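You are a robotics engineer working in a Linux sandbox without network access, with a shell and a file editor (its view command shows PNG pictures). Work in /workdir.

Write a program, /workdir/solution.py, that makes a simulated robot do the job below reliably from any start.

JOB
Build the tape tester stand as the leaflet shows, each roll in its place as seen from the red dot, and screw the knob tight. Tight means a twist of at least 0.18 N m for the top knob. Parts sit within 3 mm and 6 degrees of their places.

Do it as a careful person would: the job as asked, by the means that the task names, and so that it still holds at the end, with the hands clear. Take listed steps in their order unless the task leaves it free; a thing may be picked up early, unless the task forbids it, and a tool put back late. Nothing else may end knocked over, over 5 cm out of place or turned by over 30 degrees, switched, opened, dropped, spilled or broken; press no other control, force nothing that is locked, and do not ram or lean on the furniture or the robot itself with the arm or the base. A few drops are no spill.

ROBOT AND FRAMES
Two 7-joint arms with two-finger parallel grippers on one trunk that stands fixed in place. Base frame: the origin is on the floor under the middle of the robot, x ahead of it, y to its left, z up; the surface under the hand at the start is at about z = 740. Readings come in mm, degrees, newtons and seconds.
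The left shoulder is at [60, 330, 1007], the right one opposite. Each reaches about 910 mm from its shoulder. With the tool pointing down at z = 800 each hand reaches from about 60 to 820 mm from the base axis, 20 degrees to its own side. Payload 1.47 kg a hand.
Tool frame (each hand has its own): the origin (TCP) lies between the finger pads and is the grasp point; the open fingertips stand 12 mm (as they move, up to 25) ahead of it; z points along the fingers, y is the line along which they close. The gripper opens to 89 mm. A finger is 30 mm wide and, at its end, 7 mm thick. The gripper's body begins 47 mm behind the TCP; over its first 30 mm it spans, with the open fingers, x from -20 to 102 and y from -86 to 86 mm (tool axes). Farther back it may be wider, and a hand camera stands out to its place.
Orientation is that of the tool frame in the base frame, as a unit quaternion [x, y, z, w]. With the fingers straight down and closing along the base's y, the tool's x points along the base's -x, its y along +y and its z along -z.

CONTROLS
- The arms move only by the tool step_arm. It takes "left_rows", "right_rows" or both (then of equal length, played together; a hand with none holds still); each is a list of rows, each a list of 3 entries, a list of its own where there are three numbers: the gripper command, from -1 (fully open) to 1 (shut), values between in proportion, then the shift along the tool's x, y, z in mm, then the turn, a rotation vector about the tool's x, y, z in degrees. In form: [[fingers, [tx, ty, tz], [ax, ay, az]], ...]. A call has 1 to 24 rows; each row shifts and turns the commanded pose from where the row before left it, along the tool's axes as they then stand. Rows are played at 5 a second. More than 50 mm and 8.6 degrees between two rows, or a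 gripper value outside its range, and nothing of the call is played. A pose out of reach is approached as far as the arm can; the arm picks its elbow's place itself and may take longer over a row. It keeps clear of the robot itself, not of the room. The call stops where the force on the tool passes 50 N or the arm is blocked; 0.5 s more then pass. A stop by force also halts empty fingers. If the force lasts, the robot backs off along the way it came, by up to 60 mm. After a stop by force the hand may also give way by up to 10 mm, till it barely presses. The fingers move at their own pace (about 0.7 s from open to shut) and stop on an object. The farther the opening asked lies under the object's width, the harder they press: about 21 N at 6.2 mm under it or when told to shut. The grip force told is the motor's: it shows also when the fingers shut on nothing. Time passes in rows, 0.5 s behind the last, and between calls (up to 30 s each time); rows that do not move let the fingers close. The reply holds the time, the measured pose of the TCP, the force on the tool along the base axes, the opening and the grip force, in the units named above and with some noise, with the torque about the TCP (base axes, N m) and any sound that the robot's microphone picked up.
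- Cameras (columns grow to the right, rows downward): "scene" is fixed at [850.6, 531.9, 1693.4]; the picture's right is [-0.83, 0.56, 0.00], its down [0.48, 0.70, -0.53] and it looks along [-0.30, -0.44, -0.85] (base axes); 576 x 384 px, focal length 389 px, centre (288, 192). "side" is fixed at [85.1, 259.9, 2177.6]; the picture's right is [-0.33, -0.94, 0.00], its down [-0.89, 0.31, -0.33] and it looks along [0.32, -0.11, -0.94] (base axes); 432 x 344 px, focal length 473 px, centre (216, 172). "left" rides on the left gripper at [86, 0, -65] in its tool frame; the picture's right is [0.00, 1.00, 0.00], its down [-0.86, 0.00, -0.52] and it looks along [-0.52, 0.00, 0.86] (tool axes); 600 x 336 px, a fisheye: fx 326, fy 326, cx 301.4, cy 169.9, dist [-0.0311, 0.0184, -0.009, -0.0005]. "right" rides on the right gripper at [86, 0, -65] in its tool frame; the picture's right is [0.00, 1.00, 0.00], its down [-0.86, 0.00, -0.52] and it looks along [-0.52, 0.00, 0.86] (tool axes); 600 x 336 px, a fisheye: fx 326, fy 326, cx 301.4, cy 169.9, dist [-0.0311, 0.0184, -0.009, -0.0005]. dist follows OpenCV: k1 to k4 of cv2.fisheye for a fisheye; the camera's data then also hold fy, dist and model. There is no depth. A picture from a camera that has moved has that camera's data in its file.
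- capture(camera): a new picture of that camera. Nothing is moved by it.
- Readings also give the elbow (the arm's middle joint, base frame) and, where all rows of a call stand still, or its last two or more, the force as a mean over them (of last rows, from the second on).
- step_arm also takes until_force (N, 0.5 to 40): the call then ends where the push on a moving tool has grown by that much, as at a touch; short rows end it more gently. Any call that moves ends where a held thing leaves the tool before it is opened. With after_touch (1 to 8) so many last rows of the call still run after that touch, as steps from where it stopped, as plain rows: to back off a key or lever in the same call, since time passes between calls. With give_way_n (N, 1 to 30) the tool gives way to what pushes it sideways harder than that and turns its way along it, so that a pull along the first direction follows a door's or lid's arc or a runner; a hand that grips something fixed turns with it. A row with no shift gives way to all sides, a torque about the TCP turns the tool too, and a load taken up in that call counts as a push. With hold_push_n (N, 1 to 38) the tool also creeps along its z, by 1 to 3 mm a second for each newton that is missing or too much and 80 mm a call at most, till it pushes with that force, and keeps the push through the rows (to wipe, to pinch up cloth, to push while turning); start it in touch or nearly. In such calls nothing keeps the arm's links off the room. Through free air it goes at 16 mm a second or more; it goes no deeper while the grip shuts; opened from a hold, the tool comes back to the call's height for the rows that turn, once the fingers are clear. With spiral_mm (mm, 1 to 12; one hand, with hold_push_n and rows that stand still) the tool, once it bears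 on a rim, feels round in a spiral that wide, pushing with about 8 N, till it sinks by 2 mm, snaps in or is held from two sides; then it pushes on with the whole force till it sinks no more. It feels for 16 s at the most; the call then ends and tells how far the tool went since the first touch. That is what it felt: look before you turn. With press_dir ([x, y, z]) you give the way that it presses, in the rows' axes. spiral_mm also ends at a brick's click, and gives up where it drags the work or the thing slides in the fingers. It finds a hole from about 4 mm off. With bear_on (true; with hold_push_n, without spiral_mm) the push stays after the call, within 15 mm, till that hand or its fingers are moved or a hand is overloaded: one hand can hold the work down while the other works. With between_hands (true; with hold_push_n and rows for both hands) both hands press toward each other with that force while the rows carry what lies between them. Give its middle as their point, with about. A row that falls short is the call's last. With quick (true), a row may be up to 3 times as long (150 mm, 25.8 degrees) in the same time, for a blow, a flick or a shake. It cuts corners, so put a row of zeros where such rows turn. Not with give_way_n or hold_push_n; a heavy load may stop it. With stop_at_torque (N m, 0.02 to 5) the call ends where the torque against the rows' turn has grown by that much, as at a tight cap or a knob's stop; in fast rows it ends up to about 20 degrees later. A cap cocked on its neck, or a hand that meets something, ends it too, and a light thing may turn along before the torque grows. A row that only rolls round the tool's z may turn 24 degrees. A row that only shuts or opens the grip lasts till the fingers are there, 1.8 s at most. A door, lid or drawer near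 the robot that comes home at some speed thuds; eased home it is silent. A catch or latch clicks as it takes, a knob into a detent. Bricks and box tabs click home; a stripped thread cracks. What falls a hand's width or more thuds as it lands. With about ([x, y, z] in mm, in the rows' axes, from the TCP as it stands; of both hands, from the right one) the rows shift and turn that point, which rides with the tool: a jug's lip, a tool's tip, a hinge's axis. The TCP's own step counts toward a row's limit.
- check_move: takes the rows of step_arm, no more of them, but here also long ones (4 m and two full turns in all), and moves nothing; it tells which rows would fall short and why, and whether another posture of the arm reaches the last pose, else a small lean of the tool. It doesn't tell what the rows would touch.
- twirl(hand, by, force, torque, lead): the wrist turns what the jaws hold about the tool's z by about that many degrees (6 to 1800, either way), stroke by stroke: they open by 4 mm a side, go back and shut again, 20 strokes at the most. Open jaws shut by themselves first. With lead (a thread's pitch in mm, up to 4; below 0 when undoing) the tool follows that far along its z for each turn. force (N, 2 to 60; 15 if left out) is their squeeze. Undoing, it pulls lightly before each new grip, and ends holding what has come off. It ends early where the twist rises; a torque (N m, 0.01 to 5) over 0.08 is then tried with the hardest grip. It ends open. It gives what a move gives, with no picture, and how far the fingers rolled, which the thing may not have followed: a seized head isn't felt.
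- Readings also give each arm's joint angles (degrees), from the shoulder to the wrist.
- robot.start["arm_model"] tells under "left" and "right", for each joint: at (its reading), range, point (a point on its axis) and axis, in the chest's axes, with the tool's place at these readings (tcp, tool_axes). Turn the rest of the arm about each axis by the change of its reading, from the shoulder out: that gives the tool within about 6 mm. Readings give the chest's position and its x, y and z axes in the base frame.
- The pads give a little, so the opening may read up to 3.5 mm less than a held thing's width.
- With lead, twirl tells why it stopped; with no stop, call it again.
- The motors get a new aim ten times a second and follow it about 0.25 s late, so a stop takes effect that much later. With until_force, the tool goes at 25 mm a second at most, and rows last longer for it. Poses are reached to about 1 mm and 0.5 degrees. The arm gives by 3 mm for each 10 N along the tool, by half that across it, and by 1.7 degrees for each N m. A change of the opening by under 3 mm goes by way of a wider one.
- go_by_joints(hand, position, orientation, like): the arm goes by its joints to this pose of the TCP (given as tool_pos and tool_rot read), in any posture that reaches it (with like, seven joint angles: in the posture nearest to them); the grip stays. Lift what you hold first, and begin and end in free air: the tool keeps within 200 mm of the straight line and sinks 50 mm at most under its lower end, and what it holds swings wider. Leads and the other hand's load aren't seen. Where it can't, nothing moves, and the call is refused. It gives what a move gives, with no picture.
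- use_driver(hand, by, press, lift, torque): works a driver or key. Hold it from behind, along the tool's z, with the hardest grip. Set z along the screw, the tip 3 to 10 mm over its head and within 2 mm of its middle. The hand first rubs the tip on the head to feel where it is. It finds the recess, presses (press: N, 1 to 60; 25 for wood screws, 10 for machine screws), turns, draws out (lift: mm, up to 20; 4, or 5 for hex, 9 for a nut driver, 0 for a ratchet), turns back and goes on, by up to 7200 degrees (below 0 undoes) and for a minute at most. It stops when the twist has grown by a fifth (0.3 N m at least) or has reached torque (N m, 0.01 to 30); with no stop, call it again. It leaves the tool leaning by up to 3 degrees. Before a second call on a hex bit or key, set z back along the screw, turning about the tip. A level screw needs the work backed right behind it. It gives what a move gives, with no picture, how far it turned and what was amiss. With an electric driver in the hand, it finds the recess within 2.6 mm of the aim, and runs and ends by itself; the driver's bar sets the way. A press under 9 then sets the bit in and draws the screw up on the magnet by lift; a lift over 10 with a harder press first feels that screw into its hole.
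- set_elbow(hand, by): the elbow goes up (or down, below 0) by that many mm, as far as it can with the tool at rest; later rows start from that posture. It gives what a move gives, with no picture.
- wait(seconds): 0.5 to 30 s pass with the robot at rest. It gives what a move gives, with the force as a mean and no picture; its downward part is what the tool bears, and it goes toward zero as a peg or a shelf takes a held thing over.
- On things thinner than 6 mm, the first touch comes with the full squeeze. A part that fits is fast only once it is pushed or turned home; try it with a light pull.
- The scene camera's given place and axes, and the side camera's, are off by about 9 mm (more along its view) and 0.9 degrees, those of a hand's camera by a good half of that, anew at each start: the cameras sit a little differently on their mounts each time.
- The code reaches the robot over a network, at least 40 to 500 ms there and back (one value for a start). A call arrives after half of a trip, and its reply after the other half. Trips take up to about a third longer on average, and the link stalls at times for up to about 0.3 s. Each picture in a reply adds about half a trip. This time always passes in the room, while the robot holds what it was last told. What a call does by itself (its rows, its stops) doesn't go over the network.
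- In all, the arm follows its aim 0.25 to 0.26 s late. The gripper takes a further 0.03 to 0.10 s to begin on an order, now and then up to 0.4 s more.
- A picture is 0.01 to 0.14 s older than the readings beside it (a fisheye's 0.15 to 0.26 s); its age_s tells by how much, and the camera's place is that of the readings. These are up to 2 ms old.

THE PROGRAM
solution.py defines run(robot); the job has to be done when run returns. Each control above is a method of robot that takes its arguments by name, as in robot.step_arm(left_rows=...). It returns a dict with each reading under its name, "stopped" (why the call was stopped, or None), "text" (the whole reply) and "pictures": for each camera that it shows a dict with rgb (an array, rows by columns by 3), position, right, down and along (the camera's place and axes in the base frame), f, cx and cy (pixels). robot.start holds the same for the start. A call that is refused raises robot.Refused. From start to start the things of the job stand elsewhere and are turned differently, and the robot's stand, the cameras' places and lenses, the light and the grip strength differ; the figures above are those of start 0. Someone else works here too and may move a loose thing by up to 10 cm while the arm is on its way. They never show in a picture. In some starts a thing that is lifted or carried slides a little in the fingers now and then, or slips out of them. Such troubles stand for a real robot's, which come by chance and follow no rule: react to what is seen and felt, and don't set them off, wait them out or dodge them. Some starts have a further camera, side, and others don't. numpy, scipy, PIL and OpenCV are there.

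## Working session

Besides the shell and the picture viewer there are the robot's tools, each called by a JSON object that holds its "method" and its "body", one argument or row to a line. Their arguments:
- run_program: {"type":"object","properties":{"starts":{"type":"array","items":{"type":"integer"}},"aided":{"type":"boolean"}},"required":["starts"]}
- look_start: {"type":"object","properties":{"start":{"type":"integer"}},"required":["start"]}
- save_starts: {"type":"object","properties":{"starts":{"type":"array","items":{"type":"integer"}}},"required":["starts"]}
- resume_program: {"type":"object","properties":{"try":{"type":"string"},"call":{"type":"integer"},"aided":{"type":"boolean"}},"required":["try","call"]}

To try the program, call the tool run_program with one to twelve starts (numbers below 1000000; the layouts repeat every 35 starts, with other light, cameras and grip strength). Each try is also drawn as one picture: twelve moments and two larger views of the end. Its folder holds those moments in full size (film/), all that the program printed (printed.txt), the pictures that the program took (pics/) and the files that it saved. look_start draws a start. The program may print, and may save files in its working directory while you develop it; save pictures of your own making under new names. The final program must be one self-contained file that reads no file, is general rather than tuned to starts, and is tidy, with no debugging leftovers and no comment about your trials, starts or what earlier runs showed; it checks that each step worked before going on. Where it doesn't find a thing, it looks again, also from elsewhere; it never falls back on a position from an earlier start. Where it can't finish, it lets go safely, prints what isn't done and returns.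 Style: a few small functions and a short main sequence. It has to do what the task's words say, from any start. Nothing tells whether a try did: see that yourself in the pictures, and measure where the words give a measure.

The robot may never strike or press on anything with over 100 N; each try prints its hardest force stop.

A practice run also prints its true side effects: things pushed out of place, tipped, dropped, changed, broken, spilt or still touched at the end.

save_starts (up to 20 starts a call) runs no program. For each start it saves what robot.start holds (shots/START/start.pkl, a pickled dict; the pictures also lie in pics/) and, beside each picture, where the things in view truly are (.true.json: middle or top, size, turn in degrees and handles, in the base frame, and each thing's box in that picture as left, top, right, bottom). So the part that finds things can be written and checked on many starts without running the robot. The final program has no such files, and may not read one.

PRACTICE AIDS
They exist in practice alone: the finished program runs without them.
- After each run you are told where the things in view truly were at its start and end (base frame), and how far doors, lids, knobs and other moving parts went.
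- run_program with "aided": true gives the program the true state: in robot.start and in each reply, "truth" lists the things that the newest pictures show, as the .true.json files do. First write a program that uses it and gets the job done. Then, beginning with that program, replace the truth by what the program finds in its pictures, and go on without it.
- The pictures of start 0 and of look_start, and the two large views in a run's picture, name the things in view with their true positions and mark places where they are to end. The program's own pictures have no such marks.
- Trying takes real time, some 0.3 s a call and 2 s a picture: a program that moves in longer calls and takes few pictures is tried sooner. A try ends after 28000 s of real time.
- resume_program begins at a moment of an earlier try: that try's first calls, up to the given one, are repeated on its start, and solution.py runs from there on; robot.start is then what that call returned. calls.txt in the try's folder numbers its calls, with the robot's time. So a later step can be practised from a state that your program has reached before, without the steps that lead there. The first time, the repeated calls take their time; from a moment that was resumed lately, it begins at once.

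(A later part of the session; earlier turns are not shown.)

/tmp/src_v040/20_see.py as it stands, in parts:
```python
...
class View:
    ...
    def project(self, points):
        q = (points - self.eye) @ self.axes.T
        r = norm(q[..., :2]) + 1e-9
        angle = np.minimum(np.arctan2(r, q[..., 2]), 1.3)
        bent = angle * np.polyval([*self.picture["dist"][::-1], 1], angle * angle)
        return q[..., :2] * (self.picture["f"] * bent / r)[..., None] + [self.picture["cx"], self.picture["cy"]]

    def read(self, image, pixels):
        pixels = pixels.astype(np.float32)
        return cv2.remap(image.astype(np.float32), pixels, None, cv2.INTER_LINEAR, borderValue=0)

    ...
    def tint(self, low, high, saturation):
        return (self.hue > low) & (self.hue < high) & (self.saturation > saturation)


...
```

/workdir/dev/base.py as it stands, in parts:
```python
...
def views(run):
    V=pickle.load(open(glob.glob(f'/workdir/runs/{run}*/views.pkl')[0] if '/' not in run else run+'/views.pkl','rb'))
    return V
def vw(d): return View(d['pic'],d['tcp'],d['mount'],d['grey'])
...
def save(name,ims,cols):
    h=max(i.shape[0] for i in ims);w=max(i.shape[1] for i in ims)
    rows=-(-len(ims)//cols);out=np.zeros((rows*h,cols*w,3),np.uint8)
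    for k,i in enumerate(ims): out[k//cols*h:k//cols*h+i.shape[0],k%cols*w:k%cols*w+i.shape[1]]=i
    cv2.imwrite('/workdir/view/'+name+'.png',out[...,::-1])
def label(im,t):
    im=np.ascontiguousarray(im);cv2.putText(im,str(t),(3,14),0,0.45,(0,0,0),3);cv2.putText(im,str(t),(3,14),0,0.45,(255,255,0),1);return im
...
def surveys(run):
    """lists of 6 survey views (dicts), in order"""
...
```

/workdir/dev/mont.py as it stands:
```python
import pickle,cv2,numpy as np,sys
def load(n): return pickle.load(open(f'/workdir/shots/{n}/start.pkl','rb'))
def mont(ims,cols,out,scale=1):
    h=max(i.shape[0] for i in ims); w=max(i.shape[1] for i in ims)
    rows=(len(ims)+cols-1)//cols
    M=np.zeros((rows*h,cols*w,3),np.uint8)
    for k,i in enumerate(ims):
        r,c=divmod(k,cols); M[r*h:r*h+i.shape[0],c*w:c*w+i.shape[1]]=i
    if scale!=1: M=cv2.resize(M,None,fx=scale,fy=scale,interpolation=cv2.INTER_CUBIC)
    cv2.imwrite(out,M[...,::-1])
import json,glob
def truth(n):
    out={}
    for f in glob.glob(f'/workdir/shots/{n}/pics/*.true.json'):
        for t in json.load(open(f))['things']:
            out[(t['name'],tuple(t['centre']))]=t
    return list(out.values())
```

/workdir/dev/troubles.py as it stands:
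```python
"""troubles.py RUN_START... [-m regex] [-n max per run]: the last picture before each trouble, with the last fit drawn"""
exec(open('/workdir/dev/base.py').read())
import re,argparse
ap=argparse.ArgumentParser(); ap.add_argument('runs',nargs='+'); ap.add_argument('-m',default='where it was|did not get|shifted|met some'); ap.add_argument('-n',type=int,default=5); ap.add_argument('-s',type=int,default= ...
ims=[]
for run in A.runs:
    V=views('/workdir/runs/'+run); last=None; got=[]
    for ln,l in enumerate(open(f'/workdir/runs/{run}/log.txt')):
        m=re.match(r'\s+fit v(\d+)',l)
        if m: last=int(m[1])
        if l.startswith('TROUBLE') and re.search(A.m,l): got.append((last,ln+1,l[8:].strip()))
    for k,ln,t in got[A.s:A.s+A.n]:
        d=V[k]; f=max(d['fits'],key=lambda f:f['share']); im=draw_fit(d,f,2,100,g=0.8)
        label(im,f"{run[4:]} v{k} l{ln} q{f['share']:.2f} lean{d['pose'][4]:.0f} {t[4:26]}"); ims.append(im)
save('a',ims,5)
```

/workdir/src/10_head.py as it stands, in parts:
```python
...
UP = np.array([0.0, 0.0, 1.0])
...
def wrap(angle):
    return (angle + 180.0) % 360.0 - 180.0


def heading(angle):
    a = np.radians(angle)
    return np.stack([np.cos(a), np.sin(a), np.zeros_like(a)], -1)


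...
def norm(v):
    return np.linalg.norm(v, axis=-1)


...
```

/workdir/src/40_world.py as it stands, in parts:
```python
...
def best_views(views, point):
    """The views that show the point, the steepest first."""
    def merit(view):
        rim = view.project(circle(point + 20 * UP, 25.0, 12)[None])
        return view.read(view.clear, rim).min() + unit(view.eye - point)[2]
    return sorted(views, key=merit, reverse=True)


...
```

View /workdir/view/a.png

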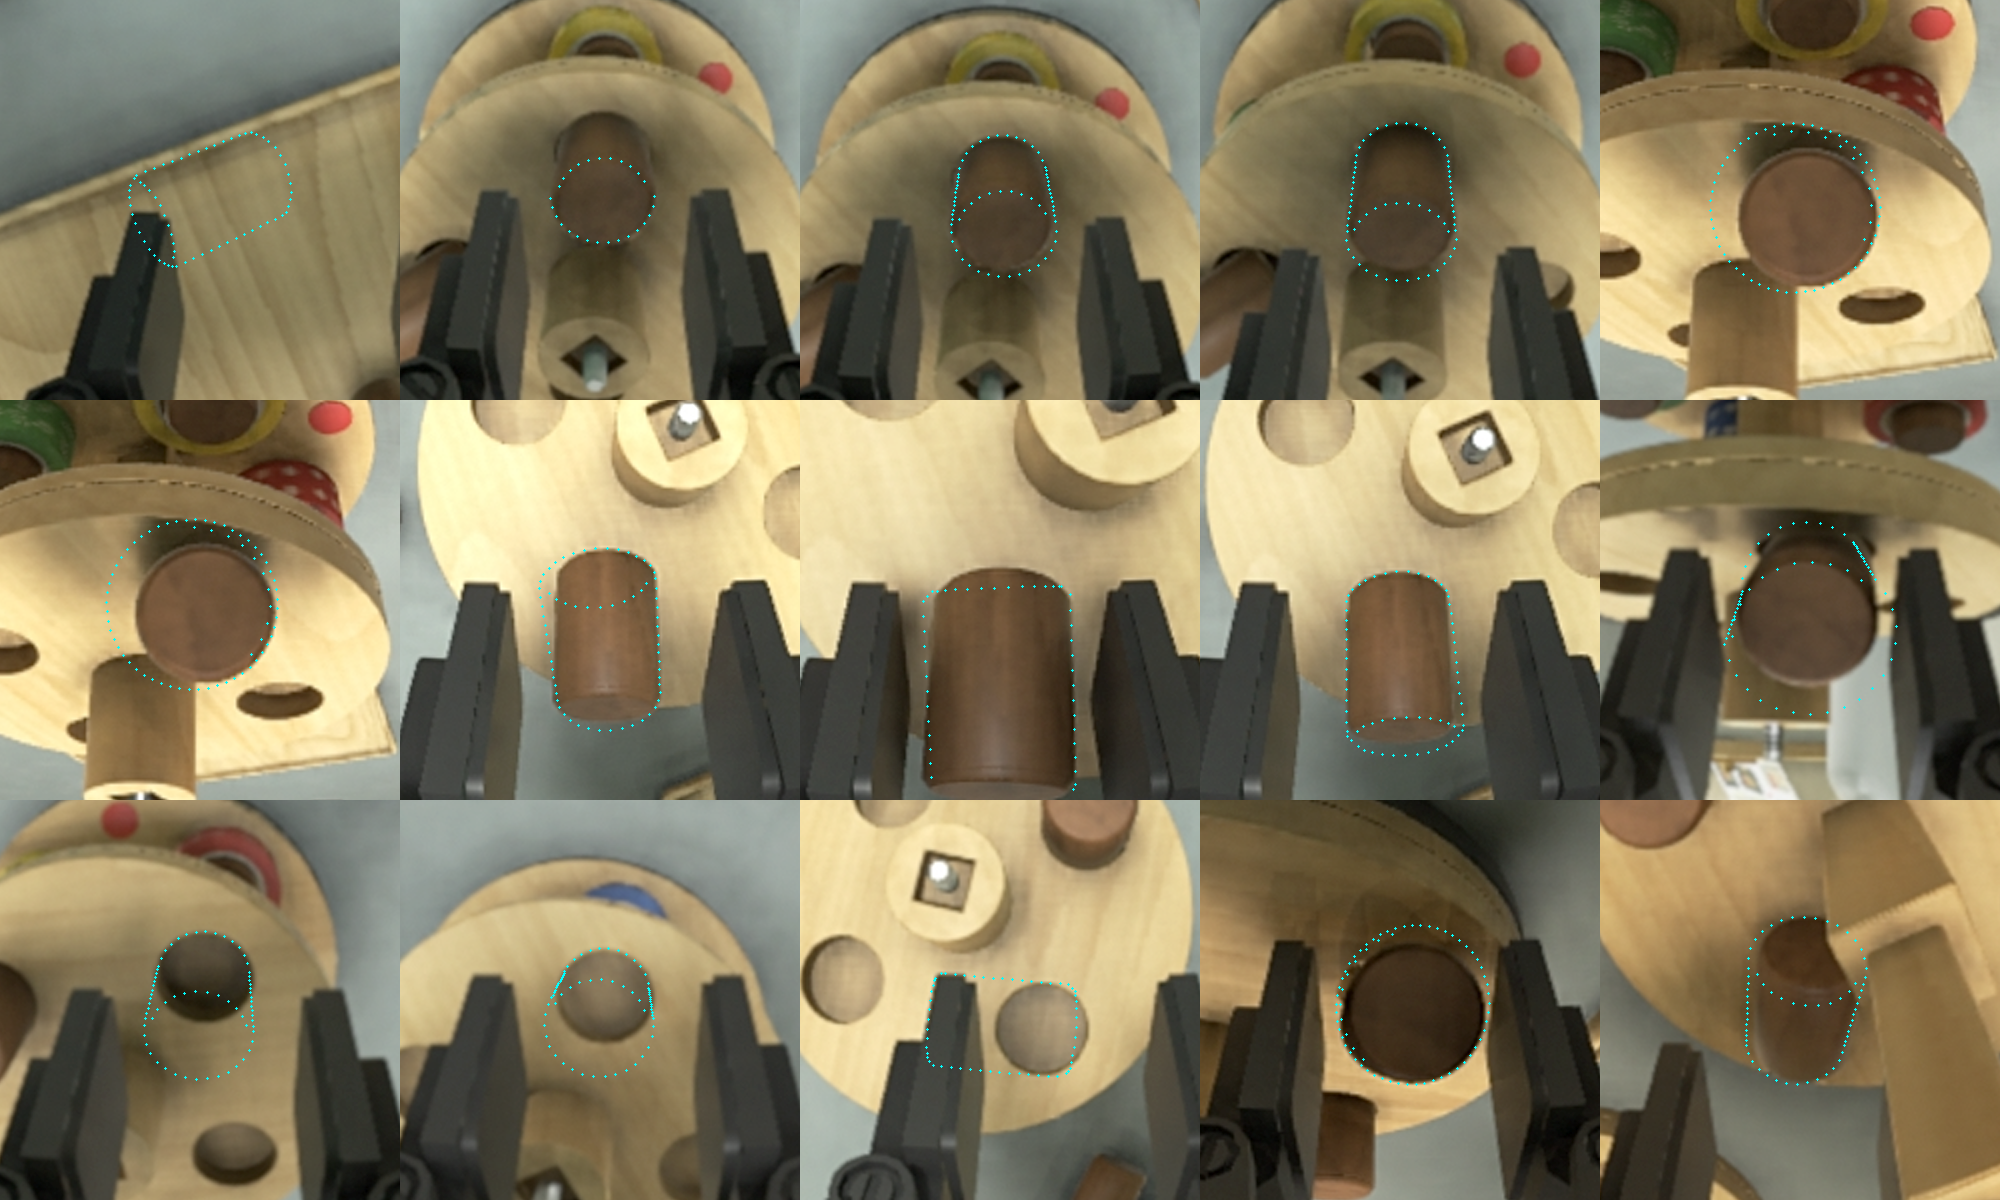

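```bash
cd /workdir
sed -n 687,699p runs/041_start1/log.txt | cut -c1-200; grep -n "^STOCK\|^VIA\|^STEP\|TROUBLE" runs/041_start3/log.txt | sed -n 1,14p | cut -c1-420; sed -n 74,104p runs/041_start3/log.txt | grep -v "^#" | cut -c1-200
```

```text
VIA left [539.  77. 883. 330.  12.] tip_by 0 peg [540.  76. 839.] 0
VIA left [539.  77. 883. 330.  12.] tip_by 0 peg [540.  76. 839.] 0
#598 1066.2 l step  at [531.7 162.9 985.6 -96.4  56.9] e [ 0.3 -0.5  0.6] w 32.5/0.0 F [-0.5, 1.0, -0.1]  
#599 1067.0 l step  at [531.6 162.7 985.2 -96.3  57. ] e [ 0.2 -0.7  0.2] w 32.5/0.0 F [1.3, 0.4, 0.2]  
#600 1068.9 l go_b  at [535.7 119.6 985.2 -63.5  29.9] e [ 0. -0.  0.] w 32.5/0.0 F [0.2, 0.3, -0.7]  
#601 1071.1 l go_b  at [539.1  77.6 985.1 -29.9  12.2] e [ 0. -0.  0.] w 32.5/0.1 F [-1.0, 0.2, 0.1]  
#602 1074.0 l step {'until_force': 4} at [539.   77.3 927.4 -30.1  12.1] e [ 0.1  0.3 -0.2] w 32.5/0.1 F [-0.6, 0.4, 0.1]  
#603 1075.1 l wait  at [539.1  77.3 927.7 -30.1  12.2] e [0.2 0.3 0.1] w 32.5/0.1 F [-0.9, 0.6, -0.6]  
   fit v115 sight [540.1  76.9 839.1   0.    0.    0. ] d [0.13 0.55 0.   0.   0.   0.  ] q 0.41
   fit v115 <genexpr> [540.7  76.6 840.1   0.    0.    0. ] d [ 2.38 -2.04  0.    0.    0.    0.  ] q 0.41
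   fit v115 <genexpr> [538.1  77.8 840.1   0.    0.    0. ] d [-0.17 -0.8   0.    0.    0.    0.  ] q 0.34
   fit v115 identify [548.5  66.3 862.7 -64.1 -64.6 135.3] d [ 1.09  1.07  0.74  2.8  -4.39  3.28] q 0.34
TROUBLE the peg is not where it was
64:STOCK [794. 105. 740.] 0.0 [('shelf', 706, 207, 740), ('orange', 731, 27, 740), ('yellow', 373, 2, 740), ('red', 831, -186, 740), ('teal', 450, -41, 740), ('purple', 580, -280, 740), ('pink', 548, -121, 744), ('blue', 377, -117, 740), ('green', 646, -98, 744), ('peg', 834, 358, 740), ('peg', 707, 93, 740), ('peg', 749, 511, 740), ('peg', 429, 150, 740), ('peg', 515, 477, 740), ('peg', 421, 334, 740), ('peg', 397, 
65:STEP peg 0 round 0 call 59
87:VIA LETGO peg [519.  64. 907.  10.  35.] call 78
90:TROUBLE the peg has left the fingers
94:TROUBLE the peg is not seen in its place
95:STEP peg 0 round 1 call 83
118:STOCK [792.5 105.  740. ] 0.0 [('shelf', 706, 207, 740), ('yellow', 372, 2, 740), ('orange', 731, 27, 740), ('red', 831, -186, 740), ('purple', 580, -280, 740), ('teal', 449, -41, 740), ('pink', 548, -121, 744), ('blue', 376, -117, 740), ('green', 646, -98, 744), ('peg', 707, 92, 740), ('peg', 834, 358, 740), ('peg', 413, 390, 740), ('peg', 397, 194, 740), ('peg', 429, 151, 740), ('peg', 421, 334, 740), ('peg', 5
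119:VIA right [523.  65. 799.  99.  53.] tip_by 0 peg [521.  83. 764.] 55
132:VIA left [525.  56. 798.  99.  57.] tip_by -90 peg [522.  76. 764.] 90
149:TROUBLE the fingers did not get the peg
150:STEP peg 0 round 2 call 130
179:STOCK [794. 105. 740.] 0.0 [('shelf', 707, 206, 740), ('yellow', 372, 3, 740), ('orange', 732, 27, 740), ('teal', 448, -40, 740), ('red', 831, -186, 740), ('purple', 580, -280, 740), ('blue', 377, -117, 740), ('pink', 549, -121, 744), ('green', 646, -98, 744), ('peg', 834, 358, 740), ('peg', 707, 92, 740), ('peg', 430, 150, 740), ('peg', 414, 389, 740), ('peg', 515, 476, 740), ('peg', 397, 194, 740), ('peg', 422,
180:VIA left [591. 148. 800. 280.  25.] tip_by 0 peg [591. 145. 755.] 0
192:TROUBLE the peg is not where it was
   fit v15 sight [747.2 509.8 740.    0.    0.  -36.7] d [ 0.04 -0.21  0.    0.    0.    0.  ] q 0.80
   fit v16 check_hold [468.1  89.5 937.6   0.   -0.  -76.6] d [-0.46 -0.15 -0.33  0.   -0.01  0.  ] q 1.00
   fit v16 check_hold [468.9  89.6 937.6   0.2  -1.3 -76.6] d [ 0.34 -0.03 -0.27  0.24 -1.32  0.  ] q 1.00
   fit v16 find_stand [558.4 105.3 740.    0.    0.  179.6] d [-0.51  0.58  0.    0.    0.    0.01] q 1.00
VIA LETGO peg [519.  64. 907.  10.  35.] call 78
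TROUBLE the peg has left the fingers
   fit v17 seat_part [524.6  68.4 753.8   0.    0.    0. ] d [ 2.39 -1.23 -0.16  0.    0.    0.  ] q 0.35
TROUBLE the peg is not seen in its place
STEP peg 0 round 1 call 83
```

```bash
cd /workdir && cat > /tmp/mask.py <<'E'
exec(open('/workdir/dev/base.py').read())
ims=[]
for s in (0,1,2,3,4,5,6,7,8,9,10,11):
    run=f'041_start{s}'; V=views('/workdir/runs/'+run); ST=pickle.load(open(f'/workdir/runs/{run}/states.pkl','rb'))
    sv=surveys('/workdir/runs/'+run); S=sv[min(len(sv)-1,max(1,len(sv)//2))]; st=pickle.loads(ST[max(c for c in ST if c<=S[0]['call'])]); deck=st['stand']['decks'][-1]
    vs=best_views([vw(d) for d in S],deck[:3])[:1]
    near=[d for d in V if d['call']>S[-1]['call'] and norm(d['pose'][:2]-deck[:2])<90 and d['pose'][2]<950 and not d['hold']][:1]
    for v,box in [(v,100) for v in vs]+[(vw(d),150) for d in near or S[:1]]:
        c=np.clip(v.project(deck[:3]+20*UP),box,[600-box,336-box]).astype(int); sl=np.s_[c[1]-box:c[1]+box,c[0]-box:c[0]+box]
        h=np.clip((wrap(v.hue)-5)/40,0,1); hm=cv2.applyColorMap((h*255).astype(np.uint8),cv2.COLORMAP_JET)[...,::-1].copy(); hm[v.saturation<0.25]=90
        m=np.repeat(v.tint(10,28,0.25)[...,None],3,2).astype(np.uint8)*255
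        ims+=[label(cv2.resize(a[sl],(220,220),interpolation=cv2.INTER_AREA),s) for a in (v.picture['rgb'],m)]
save('a',ims,8)
E
python /tmp/mask.py
```

```text
(no output)
```

```bash
cd /workdir && ls && ls src dev && wc -l src/* && cat dev/build.sh
```

```text
__pycache__
dev
pics
runs
shots
solution.py
src
start0
view
dev:
M008.pkl
ba1.py
ba2.py
base.py
build.sh
check.py
col1.py
collect1.py
ed.py
ends.py
explore1.py
explore2.py
explore3.py
explore4.py
final_v040.txt
fk.py
geo.py
lg.sh
lib0.py
m0left.npy
meas.py
mont.py
resume.sh
setbacks.py
st_hold.py
st_ins.py
sumr.sh
t2.py
t3.py
t_cal.py
t_cover.py
t_cover2.py
t_dim.py
t_fit.py
t_plan.py
t_see.py
t_sight.py
t_stock.py
test_ik.py
troubles.py
v1.py
x005.npy
x007.npy
x_drop.py
x_flip.py
x_knob.py
x_one.py
x_probe.py
x_recover.py
x_return.py
x_square.py

src:
10_head.py
20_see.py
30_fit.py
40_world.py
50_plan.py
60_hand.py
70_job.py
80_run.py
90_dev.py
  119 src/10_head.py
  128 src/20_see.py
  173 src/30_fit.py
  316 src/40_world.py
  208 src/50_plan.py
  130 src/60_hand.py
  371 src/70_job.py
   53 src/80_run.py
   56 src/90_dev.py
 1554 total
#!/bin/bash
# build.sh [dev [extra files]] : concatenates src into solution.py
cd /workdir
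cat src/[0-8]*.py > solution.py
if [ "$1" = dev ]; then shift; cat src/90_dev.py "$@" >> solution.py; fi
python -m py_compile solution.py && wc -l solution.py
```

```bash
cd /workdir && cp dev/final_v040.txt solution.py && cat src/10_head.py src/20_see.py src/30_fit.py
```

```text
"""Build the tape tester stand: pegs, rolls, shelf, pegs, rolls, knob.

Lengths are in mm and angles in degrees, in the base frame. A hand's pose is
[x, y, z, yaw, lean]: the TCP, the direction of the hand's camera side, and how
far the fingers point toward that side. The fingers always close level.
"""
from collections import defaultdict
from contextlib import suppress
from dataclasses import dataclass, field, replace
from functools import partial
from itertools import product

import cv2
import numpy as np
from scipy.ndimage import gaussian_filter1d
from scipy.optimize import least_squares, linear_sum_assignment
from scipy.spatial.transform import Rotation

TABLE = 740.0
UP = np.array([0.0, 0.0, 1.0])
SIGN = {"left": 1, "right": -1}


class Trouble(Exception):
    """A step did not work out."""


class Refusal(Trouble):
    """The robot refused a call, and nothing moved."""


class Slip(Trouble):
    """A part has left the fingers."""


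# ---------------------------------------------------------------- geometry

def wrap(angle):
    return (angle + 180.0) % 360.0 - 180.0


def heading(angle):
    a = np.radians(angle)
    return np.stack([np.cos(a), np.sin(a), np.zeros_like(a)], -1)


def bearing(v):
    return np.degrees(np.arctan2(v[..., 1], v[..., 0]))


def norm(v):
    return np.linalg.norm(v, axis=-1)


def unit(v):
    return v / (norm(v)[..., None] + 1e-9)


def dot(a, b):
    return (a * b).sum(-1)


def apart(points, start, end):
    """How far the points are from the line between start and end, as seen from above."""
    x, y, dx, dy = (p[..., k] - start[..., k] for p in (points, end) for k in (0, 1))
    share = np.clip((x * dx + y * dy) / (dx * dx + dy * dy + 1e-9), 0, 1)
    return np.sqrt((x - share * dx) ** 2 + (y - share * dy) ** 2)


def circle(centre, radius, count):
    return centre + radius * heading(np.arange(count) * 360.0 / count)


def tool_axes(pose):
    """The tool's x, y and z as the columns of a matrix, for one pose or many."""
    side, lean = heading(pose[..., 3]), np.radians(pose[..., 4:5])
    x = side * np.cos(lean) + UP * np.sin(lean)
    z = side * np.sin(lean) - UP * np.cos(lean)
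    return np.stack([x, np.cross(z, x), z], -1)


def shoulder(side):
    return np.array([60.0, 330.0 * SIGN[side], 1007.0])


def turn_of(side, pose):
    """The hand's yaw as counted from the direction of the arm."""
    return wrap(pose[..., 3] - bearing(pose[..., :3] - shoulder(side)))


def posture(side, pose):
    """Joint angles with the elbow straight up, and whether they are comfortable."""
    upper, fore = 297.7, 351.2
    axes = tool_axes(pose)
    x, z = axes[..., 0], axes[..., 2]
    flange = pose[..., :3] - 247.0 * z - shoulder(side)
    forearm = unit(flange * [1, 1, 0])
    stretched = (abs(turn_of(side, pose)) < 33) & (pose[..., 4] > 40) & (norm(flange) > 480)
    for _ in range(8):
        offset = np.where(stretched[..., None], flange, forearm)
        offset = unit(offset - dot(offset, z)[..., None] * z)
        wrist = flange - 76.0 * offset
        span, out = norm(wrist), norm(wrist[..., :2])
        rise = np.arctan2(wrist[..., 2], out)
        bend = [np.arccos(np.clip((a * a + span ** 2 - b * b) / (2 * a * span), -1, 1))
                for a, b in ((upper, fore), (fore, upper))]
        pitch = rise - bend[1] - np.radians(12.75)
        level = unit(wrist * [1, 1, 0])
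        forearm = level * np.cos(pitch)[..., None] + UP * np.sin(pitch)[..., None]
    across, hinge = np.cross(UP, level), np.cross(offset, z)
    j2 = 79.84 - np.degrees(rise + bend[0])
    j5 = np.degrees(np.arctan2(dot(hinge, np.cross(across, forearm)), dot(hinge, across)))
    j6 = np.degrees(np.arctan2(dot(forearm, offset), dot(forearm, z)))
    j7 = np.degrees(np.arctan2(dot(np.cross(x, offset), z), dot(x, offset)))
    s = SIGN[side]
    joints = np.stack([-s * bearing(wrist), j2, 0 * j2, 90 - j2 - np.degrees(pitch), s * j5, j6, s * j7], -1)
    elbow_y = upper * np.cos(rise + bend[0]) * level[..., 1]
    off_wall = (side == "left") | (elbow_y > np.minimum(-55, wrist[..., 1]))
    return joints, off_wall & (span < 640) & (out > 190) & (stretched | (abs(j5) < 80) & (j6 > 22)) & (abs(j7) < 166)


# ------------------------------------------------------------------ seeing

class View:
    """A hand camera's picture, with the camera's true mount and the table made neutral."""

    def __init__(self, picture, tcp, mount, grey):
        self.picture, self.tcp = picture, tcp
        self.set_mount(mount)
        self.rgb = (picture["rgb"] / grey).astype(np.float32)
        self.hue, self.saturation, value = cv2.split(cv2.cvtColor(self.rgb, cv2.COLOR_RGB2HSV))
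        self.wood = self.tint(27, 62, 0.1) & (self.rgb[..., 0] - self.rgb[..., 2] > 0.22)
        fingers = (value < 0.45) & (self.saturation < 0.35) & (np.arange(len(value))[:, None] > 205)
        self.clear = 1 - cv2.morphologyEx(fingers.astype(np.float32), cv2.MORPH_OPEN, np.ones((7, 7)))

    def set_mount(self, mount):
        """The mount is the lens's offset from the TCP and its small turn, both in the stated axes."""
        axes = stated_axes(self.picture)
        self.eye = self.tcp + mount[:3] @ axes
        self.axes = Rotation.from_rotvec(mount[3:], degrees=True).as_matrix().T @ axes

    def project(self, points):
        q = (points - self.eye) @ self.axes.T
        r = norm(q[..., :2]) + 1e-9
        angle = np.minimum(np.arctan2(r, q[..., 2]), 1.3)
        bent = angle * np.polyval([*self.picture["dist"][::-1], 1], angle * angle)
        return q[..., :2] * (self.picture["f"] * bent / r)[..., None] + [self.picture["cx"], self.picture["cy"]]

    def read(self, image, pixels):
        pixels = pixels.astype(np.float32)
        return cv2.remap(image.astype(np.float32), pixels, None, cv2.INTER_LINEAR, borderValue=0)

    def hide(self, points):
        """Mark what lies behind a thing with these corners as out of sight."""
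        cv2.fillConvexPoly(self.clear, cv2.convexHull(self.project(points).astype(np.int32)), 0)

    def tint(self, low, high, saturation):
        return (self.hue > low) & (self.hue < high) & (self.saturation > saturation)


def stated_axes(picture):
    return np.array([picture[k] for k in ("right", "down", "along")])


def table_grey(picture):
    rgb = picture["rgb"].reshape(-1, 3).astype(float)
    return np.median(rgb[(rgb.min(1) > 60) & (rgb[:, 2] > 0.8 * rgb.max(1))], 0)


CELL = 1.5
KNOB_TINT = (120, 175, 0.12)


def grid(low, high, height):
    x, y = np.meshgrid(np.arange(low[0], high[0], CELL), np.arange(low[1], high[1], CELL), indexing="ij")
    return np.stack([x, y, np.full_like(x, height)], -1).astype(np.float32)


def ring_mean(image, inner, outer):
    steps = np.arange(-int(outer / CELL) - 1, int(outer / CELL) + 2) * CELL
    r = np.hypot(steps[:, None], steps)
    kernel = np.clip((r - inner) / CELL + 0.5, 0, 1) * np.clip((outer - r) / CELL + 0.5, 0, 1)
    return cv2.filter2D(image, -1, kernel / kernel.sum())


def signs_of_things(view, cells):
    """Per kind of thing: how much each table cell looks like its middle, and whether it is in sight."""
    low, middle, high = (view.project(cells + h * UP) for h in (6, 21, 36))
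    wood = view.read(view.wood, middle)
    brown = [view.read(view.tint(10, 28, 0.25), level) for level in (low, middle, high)]
    green = view.read(view.tint(*KNOB_TINT), middle)
    colour = np.log(view.read(view.rgb, middle) + 0.12)
    core, tape, bore, around = (ring_mean(colour, *r) for r in ((13.7, 15.5), (17, 20), (0, 11), (26, 32)))
    blotchy = np.sqrt(abs(ring_mean(colour ** 2, 17, 20) - tape ** 2).sum(2))
    white = core.min(2) - np.maximum(tape.min(2), ring_mean(colour, 10, 12.5).min(2))
    paper = cv2.blur(np.log(view.read(view.rgb.min(2), low) + 0.12), (3, 3))
    clear = view.read(view.clear, middle)
    small, large = ring_mean(clear, 0, 24), ring_mean(clear, 55, 85)
    return {
        "foot": (ring_mean(wood, 64, 75) - ring_mean(wood, 82, 92), large),
        "shelf": (ring_mean(wood, 55, 65) - ring_mean(wood, 71, 77), large),
        "peg": (np.minimum(ring_mean(brown[0], 0, 8), ring_mean(brown[2], 0, 8)) - ring_mean(brown[1], 26, 32), small),
        "knob": (ring_mean(green, 0, 14) - ring_mean(green, 24, 30), small),
        "roll": (2 * np.minimum(norm(tape - bore), norm(tape - around)) - 2 * blotchy + 2 * np.maximum(white, 0), small),
        "tray": (view.read(view.wood, low), small),
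        "edge": (np.clip(cv2.filter2D(paper, -1, np.c_[[-1.0, 0, 0, 0, 0, 0, 1]]) / 0.3, 0, 1), small),
    }


def likeness(views, cells):
    """Blend the signs from all views, the steep ones counting most."""
    total, weights = defaultdict(float), defaultdict(lambda: 1e-3)
    for view in views:
        steep = unit(view.eye - cells)[..., 2] ** 6
        for kind, (score, seen) in signs_of_things(view, cells).items():
            weight = steep * np.clip(seen * 10 - 9, 0, 1)
            total[kind] += weight * score
            weights[kind] += weight
    return {kind: total[kind] / weights[kind] for kind in total}


def peaks(cells, score, least, apart):
    score, found = score.copy(), []
    while score.max() > least:
        found.append(cells.reshape(-1, 3)[score.argmax()].astype(float))
        score[norm(cells - found[-1]) < apart] = 0
    return found


def find_leaflet(cells, edge):
    """The middle of the leaflet's lower edge, and the way that it leans."""
    best = (0, None, None)
    for yaw in np.arange(-15.0, 15.1, 1.0):
        half = 210 * heading(yaw + 90)[1::-1] / CELL
        kernel = cv2.line(np.zeros((81, 285)), *(np.round([142, 40] + s * half).astype(int) for s in (1, -1)), 1)
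        match = cv2.filter2D(edge, -1, kernel / kernel.sum(), borderType=cv2.BORDER_CONSTANT) * (cells[..., 0] > 500)
        if match.max() > best[0]:
            best = match.max(), cells.reshape(-1, 3)[match.argmax()].astype(float), yaw
    return best


def find_trays(cells, wood):
    """The four corners of each tray."""
    solid = cv2.morphologyEx((wood > 0.5).astype(np.uint8), cv2.MORPH_OPEN, np.ones((11, 11)))
    patches = [p for p in cv2.findContours(solid, cv2.RETR_EXTERNAL, cv2.CHAIN_APPROX_SIMPLE)[0]
               if cv2.contourArea(p) * CELL ** 2 > 9000 and max(cv2.minAreaRect(p)[1]) * CELL < 400]
    return [cells[0, 0, :2] + CELL * cv2.boxPoints(cv2.minAreaRect(p))[:, ::-1] for p in patches]


# --------------------------------------------------------------- measuring
# A thing's place is [x, y, z, tilt about x, tilt about y, yaw] of the middle of its
# base. Its outline has a row for each edge point: the point, the outward direction,
# the colour that grows outward (none: any change), the range of viewing slopes
# (outward over upward) from which it shows, and the direction of the edge.

ANY, DARK, PALE = (0, 0, 0), (0.2, 0.4, 0.4), (-0.3, -0.35, -0.35)
WOOD, BROWN, RED, GREEN = (-0.7, 0, 0.7), (-0.6, 0.7, 0.5), (-0.7, 0.7, 0), (0.9, -1.15, 0.25)
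WHOLE, NEAR, FAR = (-np.inf, np.inf), (0.08, np.inf), (-np.inf, 0)


def edge(points, out, along, colour, slopes=WHOLE):
    return np.c_[points, out, np.tile([*colour, *slopes], (len(out), 1)), along]


def loop(height, radius, colour, slopes=WHOLE, centre=0.0):
    out = circle(0.0, 1.0, int(10 + 1.6 * radius))
    return edge(centre + height * UP + radius * out, out, np.cross(UP, out), colour, slopes)


def square(height, width, colour):
    out = np.repeat(circle(0.0, 1.0, 4), 6, 0)
    along = np.tile(np.linspace(-0.35, 0.35, 6), 4)[:, None] * np.cross(UP, out)
    return edge(height * UP + width * (out / 2 + along), out, np.cross(UP, out), colour)


def slot(tier, index):
    """The middle of a hole's mouth, in the frame of the foot (tier 0) or the shelf (tier 1)."""
    rho, height = ((50.8, 24.0), (43.75, 15.0))[tier]
    return rho * heading(45.0 + 90.0 * index) + height * UP


def peg_outline(centre=0.0):
    return np.vstack([loop(36.5, 12.7, BROWN, FAR, centre), loop(38, 11.1, PALE, NEAR, centre)])


RIMS = loop(24, 77.9, WOOD), loop(15, 69.1, WOOD)
RED_DOT = loop(24, 7, RED, WHOLE, 64 * heading(0.0))
THREAD = loop(0, 3, DARK)
BOSS = np.vstack([loop(51, 14.6, ANY), square(51, 12.7, DARK)])


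def deck_outline(tier, pegs=()):
    """The foot or the shelf, with the pegs that are on it."""
    edges = [RIMS[tier], (RED_DOT, BOSS)[tier]]
    for index in range(4):
        mouth = slot(tier, index)
        edges.append(peg_outline(mouth - 10 * UP) if index in pegs else loop(0, 13.4, DARK, WHOLE, mouth))
    return np.vstack(edges)


OUTLINES = {
    "foot": deck_outline(0),
    "shelf": deck_outline(1),
    "peg": peg_outline(),
    "roll": np.vstack([loop(20.2, 13.8, DARK), loop(20.2, 16.2, PALE), loop(20.2, 21.55, ANY), loop(0, 21.5, ANY, NEAR)]),
    "knob": np.vstack([loop(26.1, 12, ANY), loop(20, 15.8, ANY, (-0.6, 0)), loop(9.5, 15.5, ANY, (0.08, 0.6))]),
}


def attitude(place):
    tilt = Rotation.from_rotvec(place[..., 3:6] * [1, 1, 0], degrees=True)
    return (tilt * Rotation.from_rotvec(place[..., 5:6] * UP, degrees=True)).as_matrix()


def placed(points, place):
    return points @ np.swapaxes(attitude(place), -1, -2) + place[..., None, :3]


def in_sight(view, outline, place):
    """The outline's rows that face the camera inside the picture, and their normals there."""
    points, out = placed(outline[:, :3], place), outline[:, 3:6] @ attitude(place).T
    pixels = view.project(points)
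    tangent = view.project(points + outline[:, 11:] @ attitude(place).T) - pixels
    normals = unit(tangent[:, ::-1] * [1, -1])
    normals *= np.sign(dot(normals, view.project(points + out) - pixels))[:, None]
    slope = dot(out, view.eye - points) / ((view.eye - points) @ attitude(place)[:, 2])
    shown = (outline[:, 9] < slope) & (slope < outline[:, 10])
    shown &= ((pixels > 4) & (pixels < np.array(view.rgb.shape[1::-1]) - 5)).all(1)
    return outline[shown], normals[shown]


def contrast(change, outline):
    colour = outline[:, 6:9]
    return np.where(colour.any(1), dot(change, colour), 0.6 * norm(change))


def edges_near(view, outline, place, reach):
    """Look along the outline's normals for edges. Gives the distance to them as a function of the place."""
    outline, normals = in_sight(view, outline, place)
    pixels = view.project(placed(outline[:, :3], place))
    steps = np.arange(-reach - 2, reach + 2.01, 0.25)
    rgb = view.read(view.rgb, pixels + steps[:, None, None] * normals)
    slope = contrast(4 * gaussian_filter1d(rgb, 2.5, axis=0, order=1), outline)[7:-7]
    best, each = slope[1:-1].argmax(0) + 1, np.arange(len(pixels))
    before, peak, after = (slope[best + k, each] for k in (-1, 0, 1))
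    found = (peak >= np.maximum(before, after)) & (peak > 0.008 + 0.02 * rgb.mean((0, 2)))
    shift = steps[7 + best] + 0.125 * (before - after) / np.minimum(before - 2 * peak + after, -1e-9)
    points, normals, edges = outline[found, :3], normals[found], (pixels + shift[:, None] * normals)[found]
    return lambda at: dot(view.project(placed(points, at)) - edges, normals), len(outline)


def sharpness(view, outline, normals, points, width):
    """The mean contrast across the outline, for each set of its points."""
    pixels = view.project(points)
    outer, inner = (np.log(view.read(view.rgb, pixels + s * width * normals) + 0.12) for s in (1, -1))
    return np.clip(contrast(outer - inner, outline), -0.1, 0.35).mean(1)


def rough_fit(view, outline, guess, freedom):
    """Try many places round the guess and keep the one with the most contrast along the outline."""
    outline, normals = in_sight(view, outline, guess)
    random, best = np.random.default_rng(0), guess
    for scale, width in ((1.0, 3.0), (0.4, 2.0), (0.15, 1.5)):
        places = best + scale * random.normal(size=(600, len(freedom))) @ freedom
        best = places[sharpness(view, outline, normals, placed(outline[:, :3], places), width).argmax()]
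    return best


def fit(view, outline, guess, freedom):
    """The place that matches the picture, and the share of the outline that it finds there.

    Each row of freedom is a way in which the place may be off, by about that much."""
    if len(in_sight(view, outline, guess)[0]) < 12:
        return guess, 0.0
    place = rough_fit(view, outline, guess, freedom)
    amounts = np.linalg.lstsq(freedom.T, place - guess, rcond=None)[0]
    slack = np.clip(230 / norm(view.eye - guess[:3]), 1, 1.6)
    for reach in (3.0, 2.0, 1.5):
        if len(in_sight(view, outline, place)[0]) < 12:
            return guess, 0.0
        distance, count = edges_near(view, outline, place, reach * slack)
        amounts = least_squares(lambda u: np.r_[np.arcsinh(distance(guess + u @ freedom) / (0.4 * slack)), u], amounts,
                                loss="soft_l1").x
        place = guess + amounts @ freedom
    return place, (abs(distance(place)) < 0.9 * slack).sum() / count


def freedom(sideways, up=0.0, tilt=0.0, yaw=0.0):
    spread = np.array([sideways, sideways, up, tilt, tilt, yaw])
    return np.diag(spread)[spread > 0]


def dot_side(views, places):
    """The direction of the red dot from the foot's middle."""
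    redness = 0.0
    for view, place in zip(views, places):
        rgb = view.read(view.rgb, view.project(circle(place[:3] + 24 * UP, 64.0, 180)[None]))[0]
        redness += np.log((rgb[:, 0] + 0.1) / (rgb[:, 1] + 0.1))
    return 2.0 * gaussian_filter1d(redness, 2, mode="wrap").argmax()


def hole_phase(view, centre):
    """The shelf's yaw, from the four dark holes."""
    light = view.read(view.rgb[..., 0], view.project(circle(centre + 15 * UP, 43.75, 180)[None]))[0]
    return -np.degrees(np.angle(np.fft.rfft(light)[4])) / 4


def solve_mount(views, places, mount):
    """The camera's mount and the foot's place that agree best with all the views."""
    distances = [edges_near(view, OUTLINES["foot"], place, 1.5)[0] for view, place in zip(views, places)]

    def misfit(unknown):
        for view in views:
            view.set_mount(unknown[:6])
        place = np.array([*unknown[6:8], TABLE, 0, 0, unknown[8]])
        return np.concatenate([distance(place) for distance in distances] + [(unknown[:6] - mount) / [20, 20, 20, 2, 2, 2]])

    start = least_squares(misfit, np.r_[mount, places[0][[0, 1, 5]]]).x
    best = least_squares(misfit, start, loss="cauchy", f_scale=0.3)
    return best.x[:6], np.array([*best.x[6:8], TABLE, 0, 0, best.x[8]]), np.median(abs(misfit(best.x)))
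```

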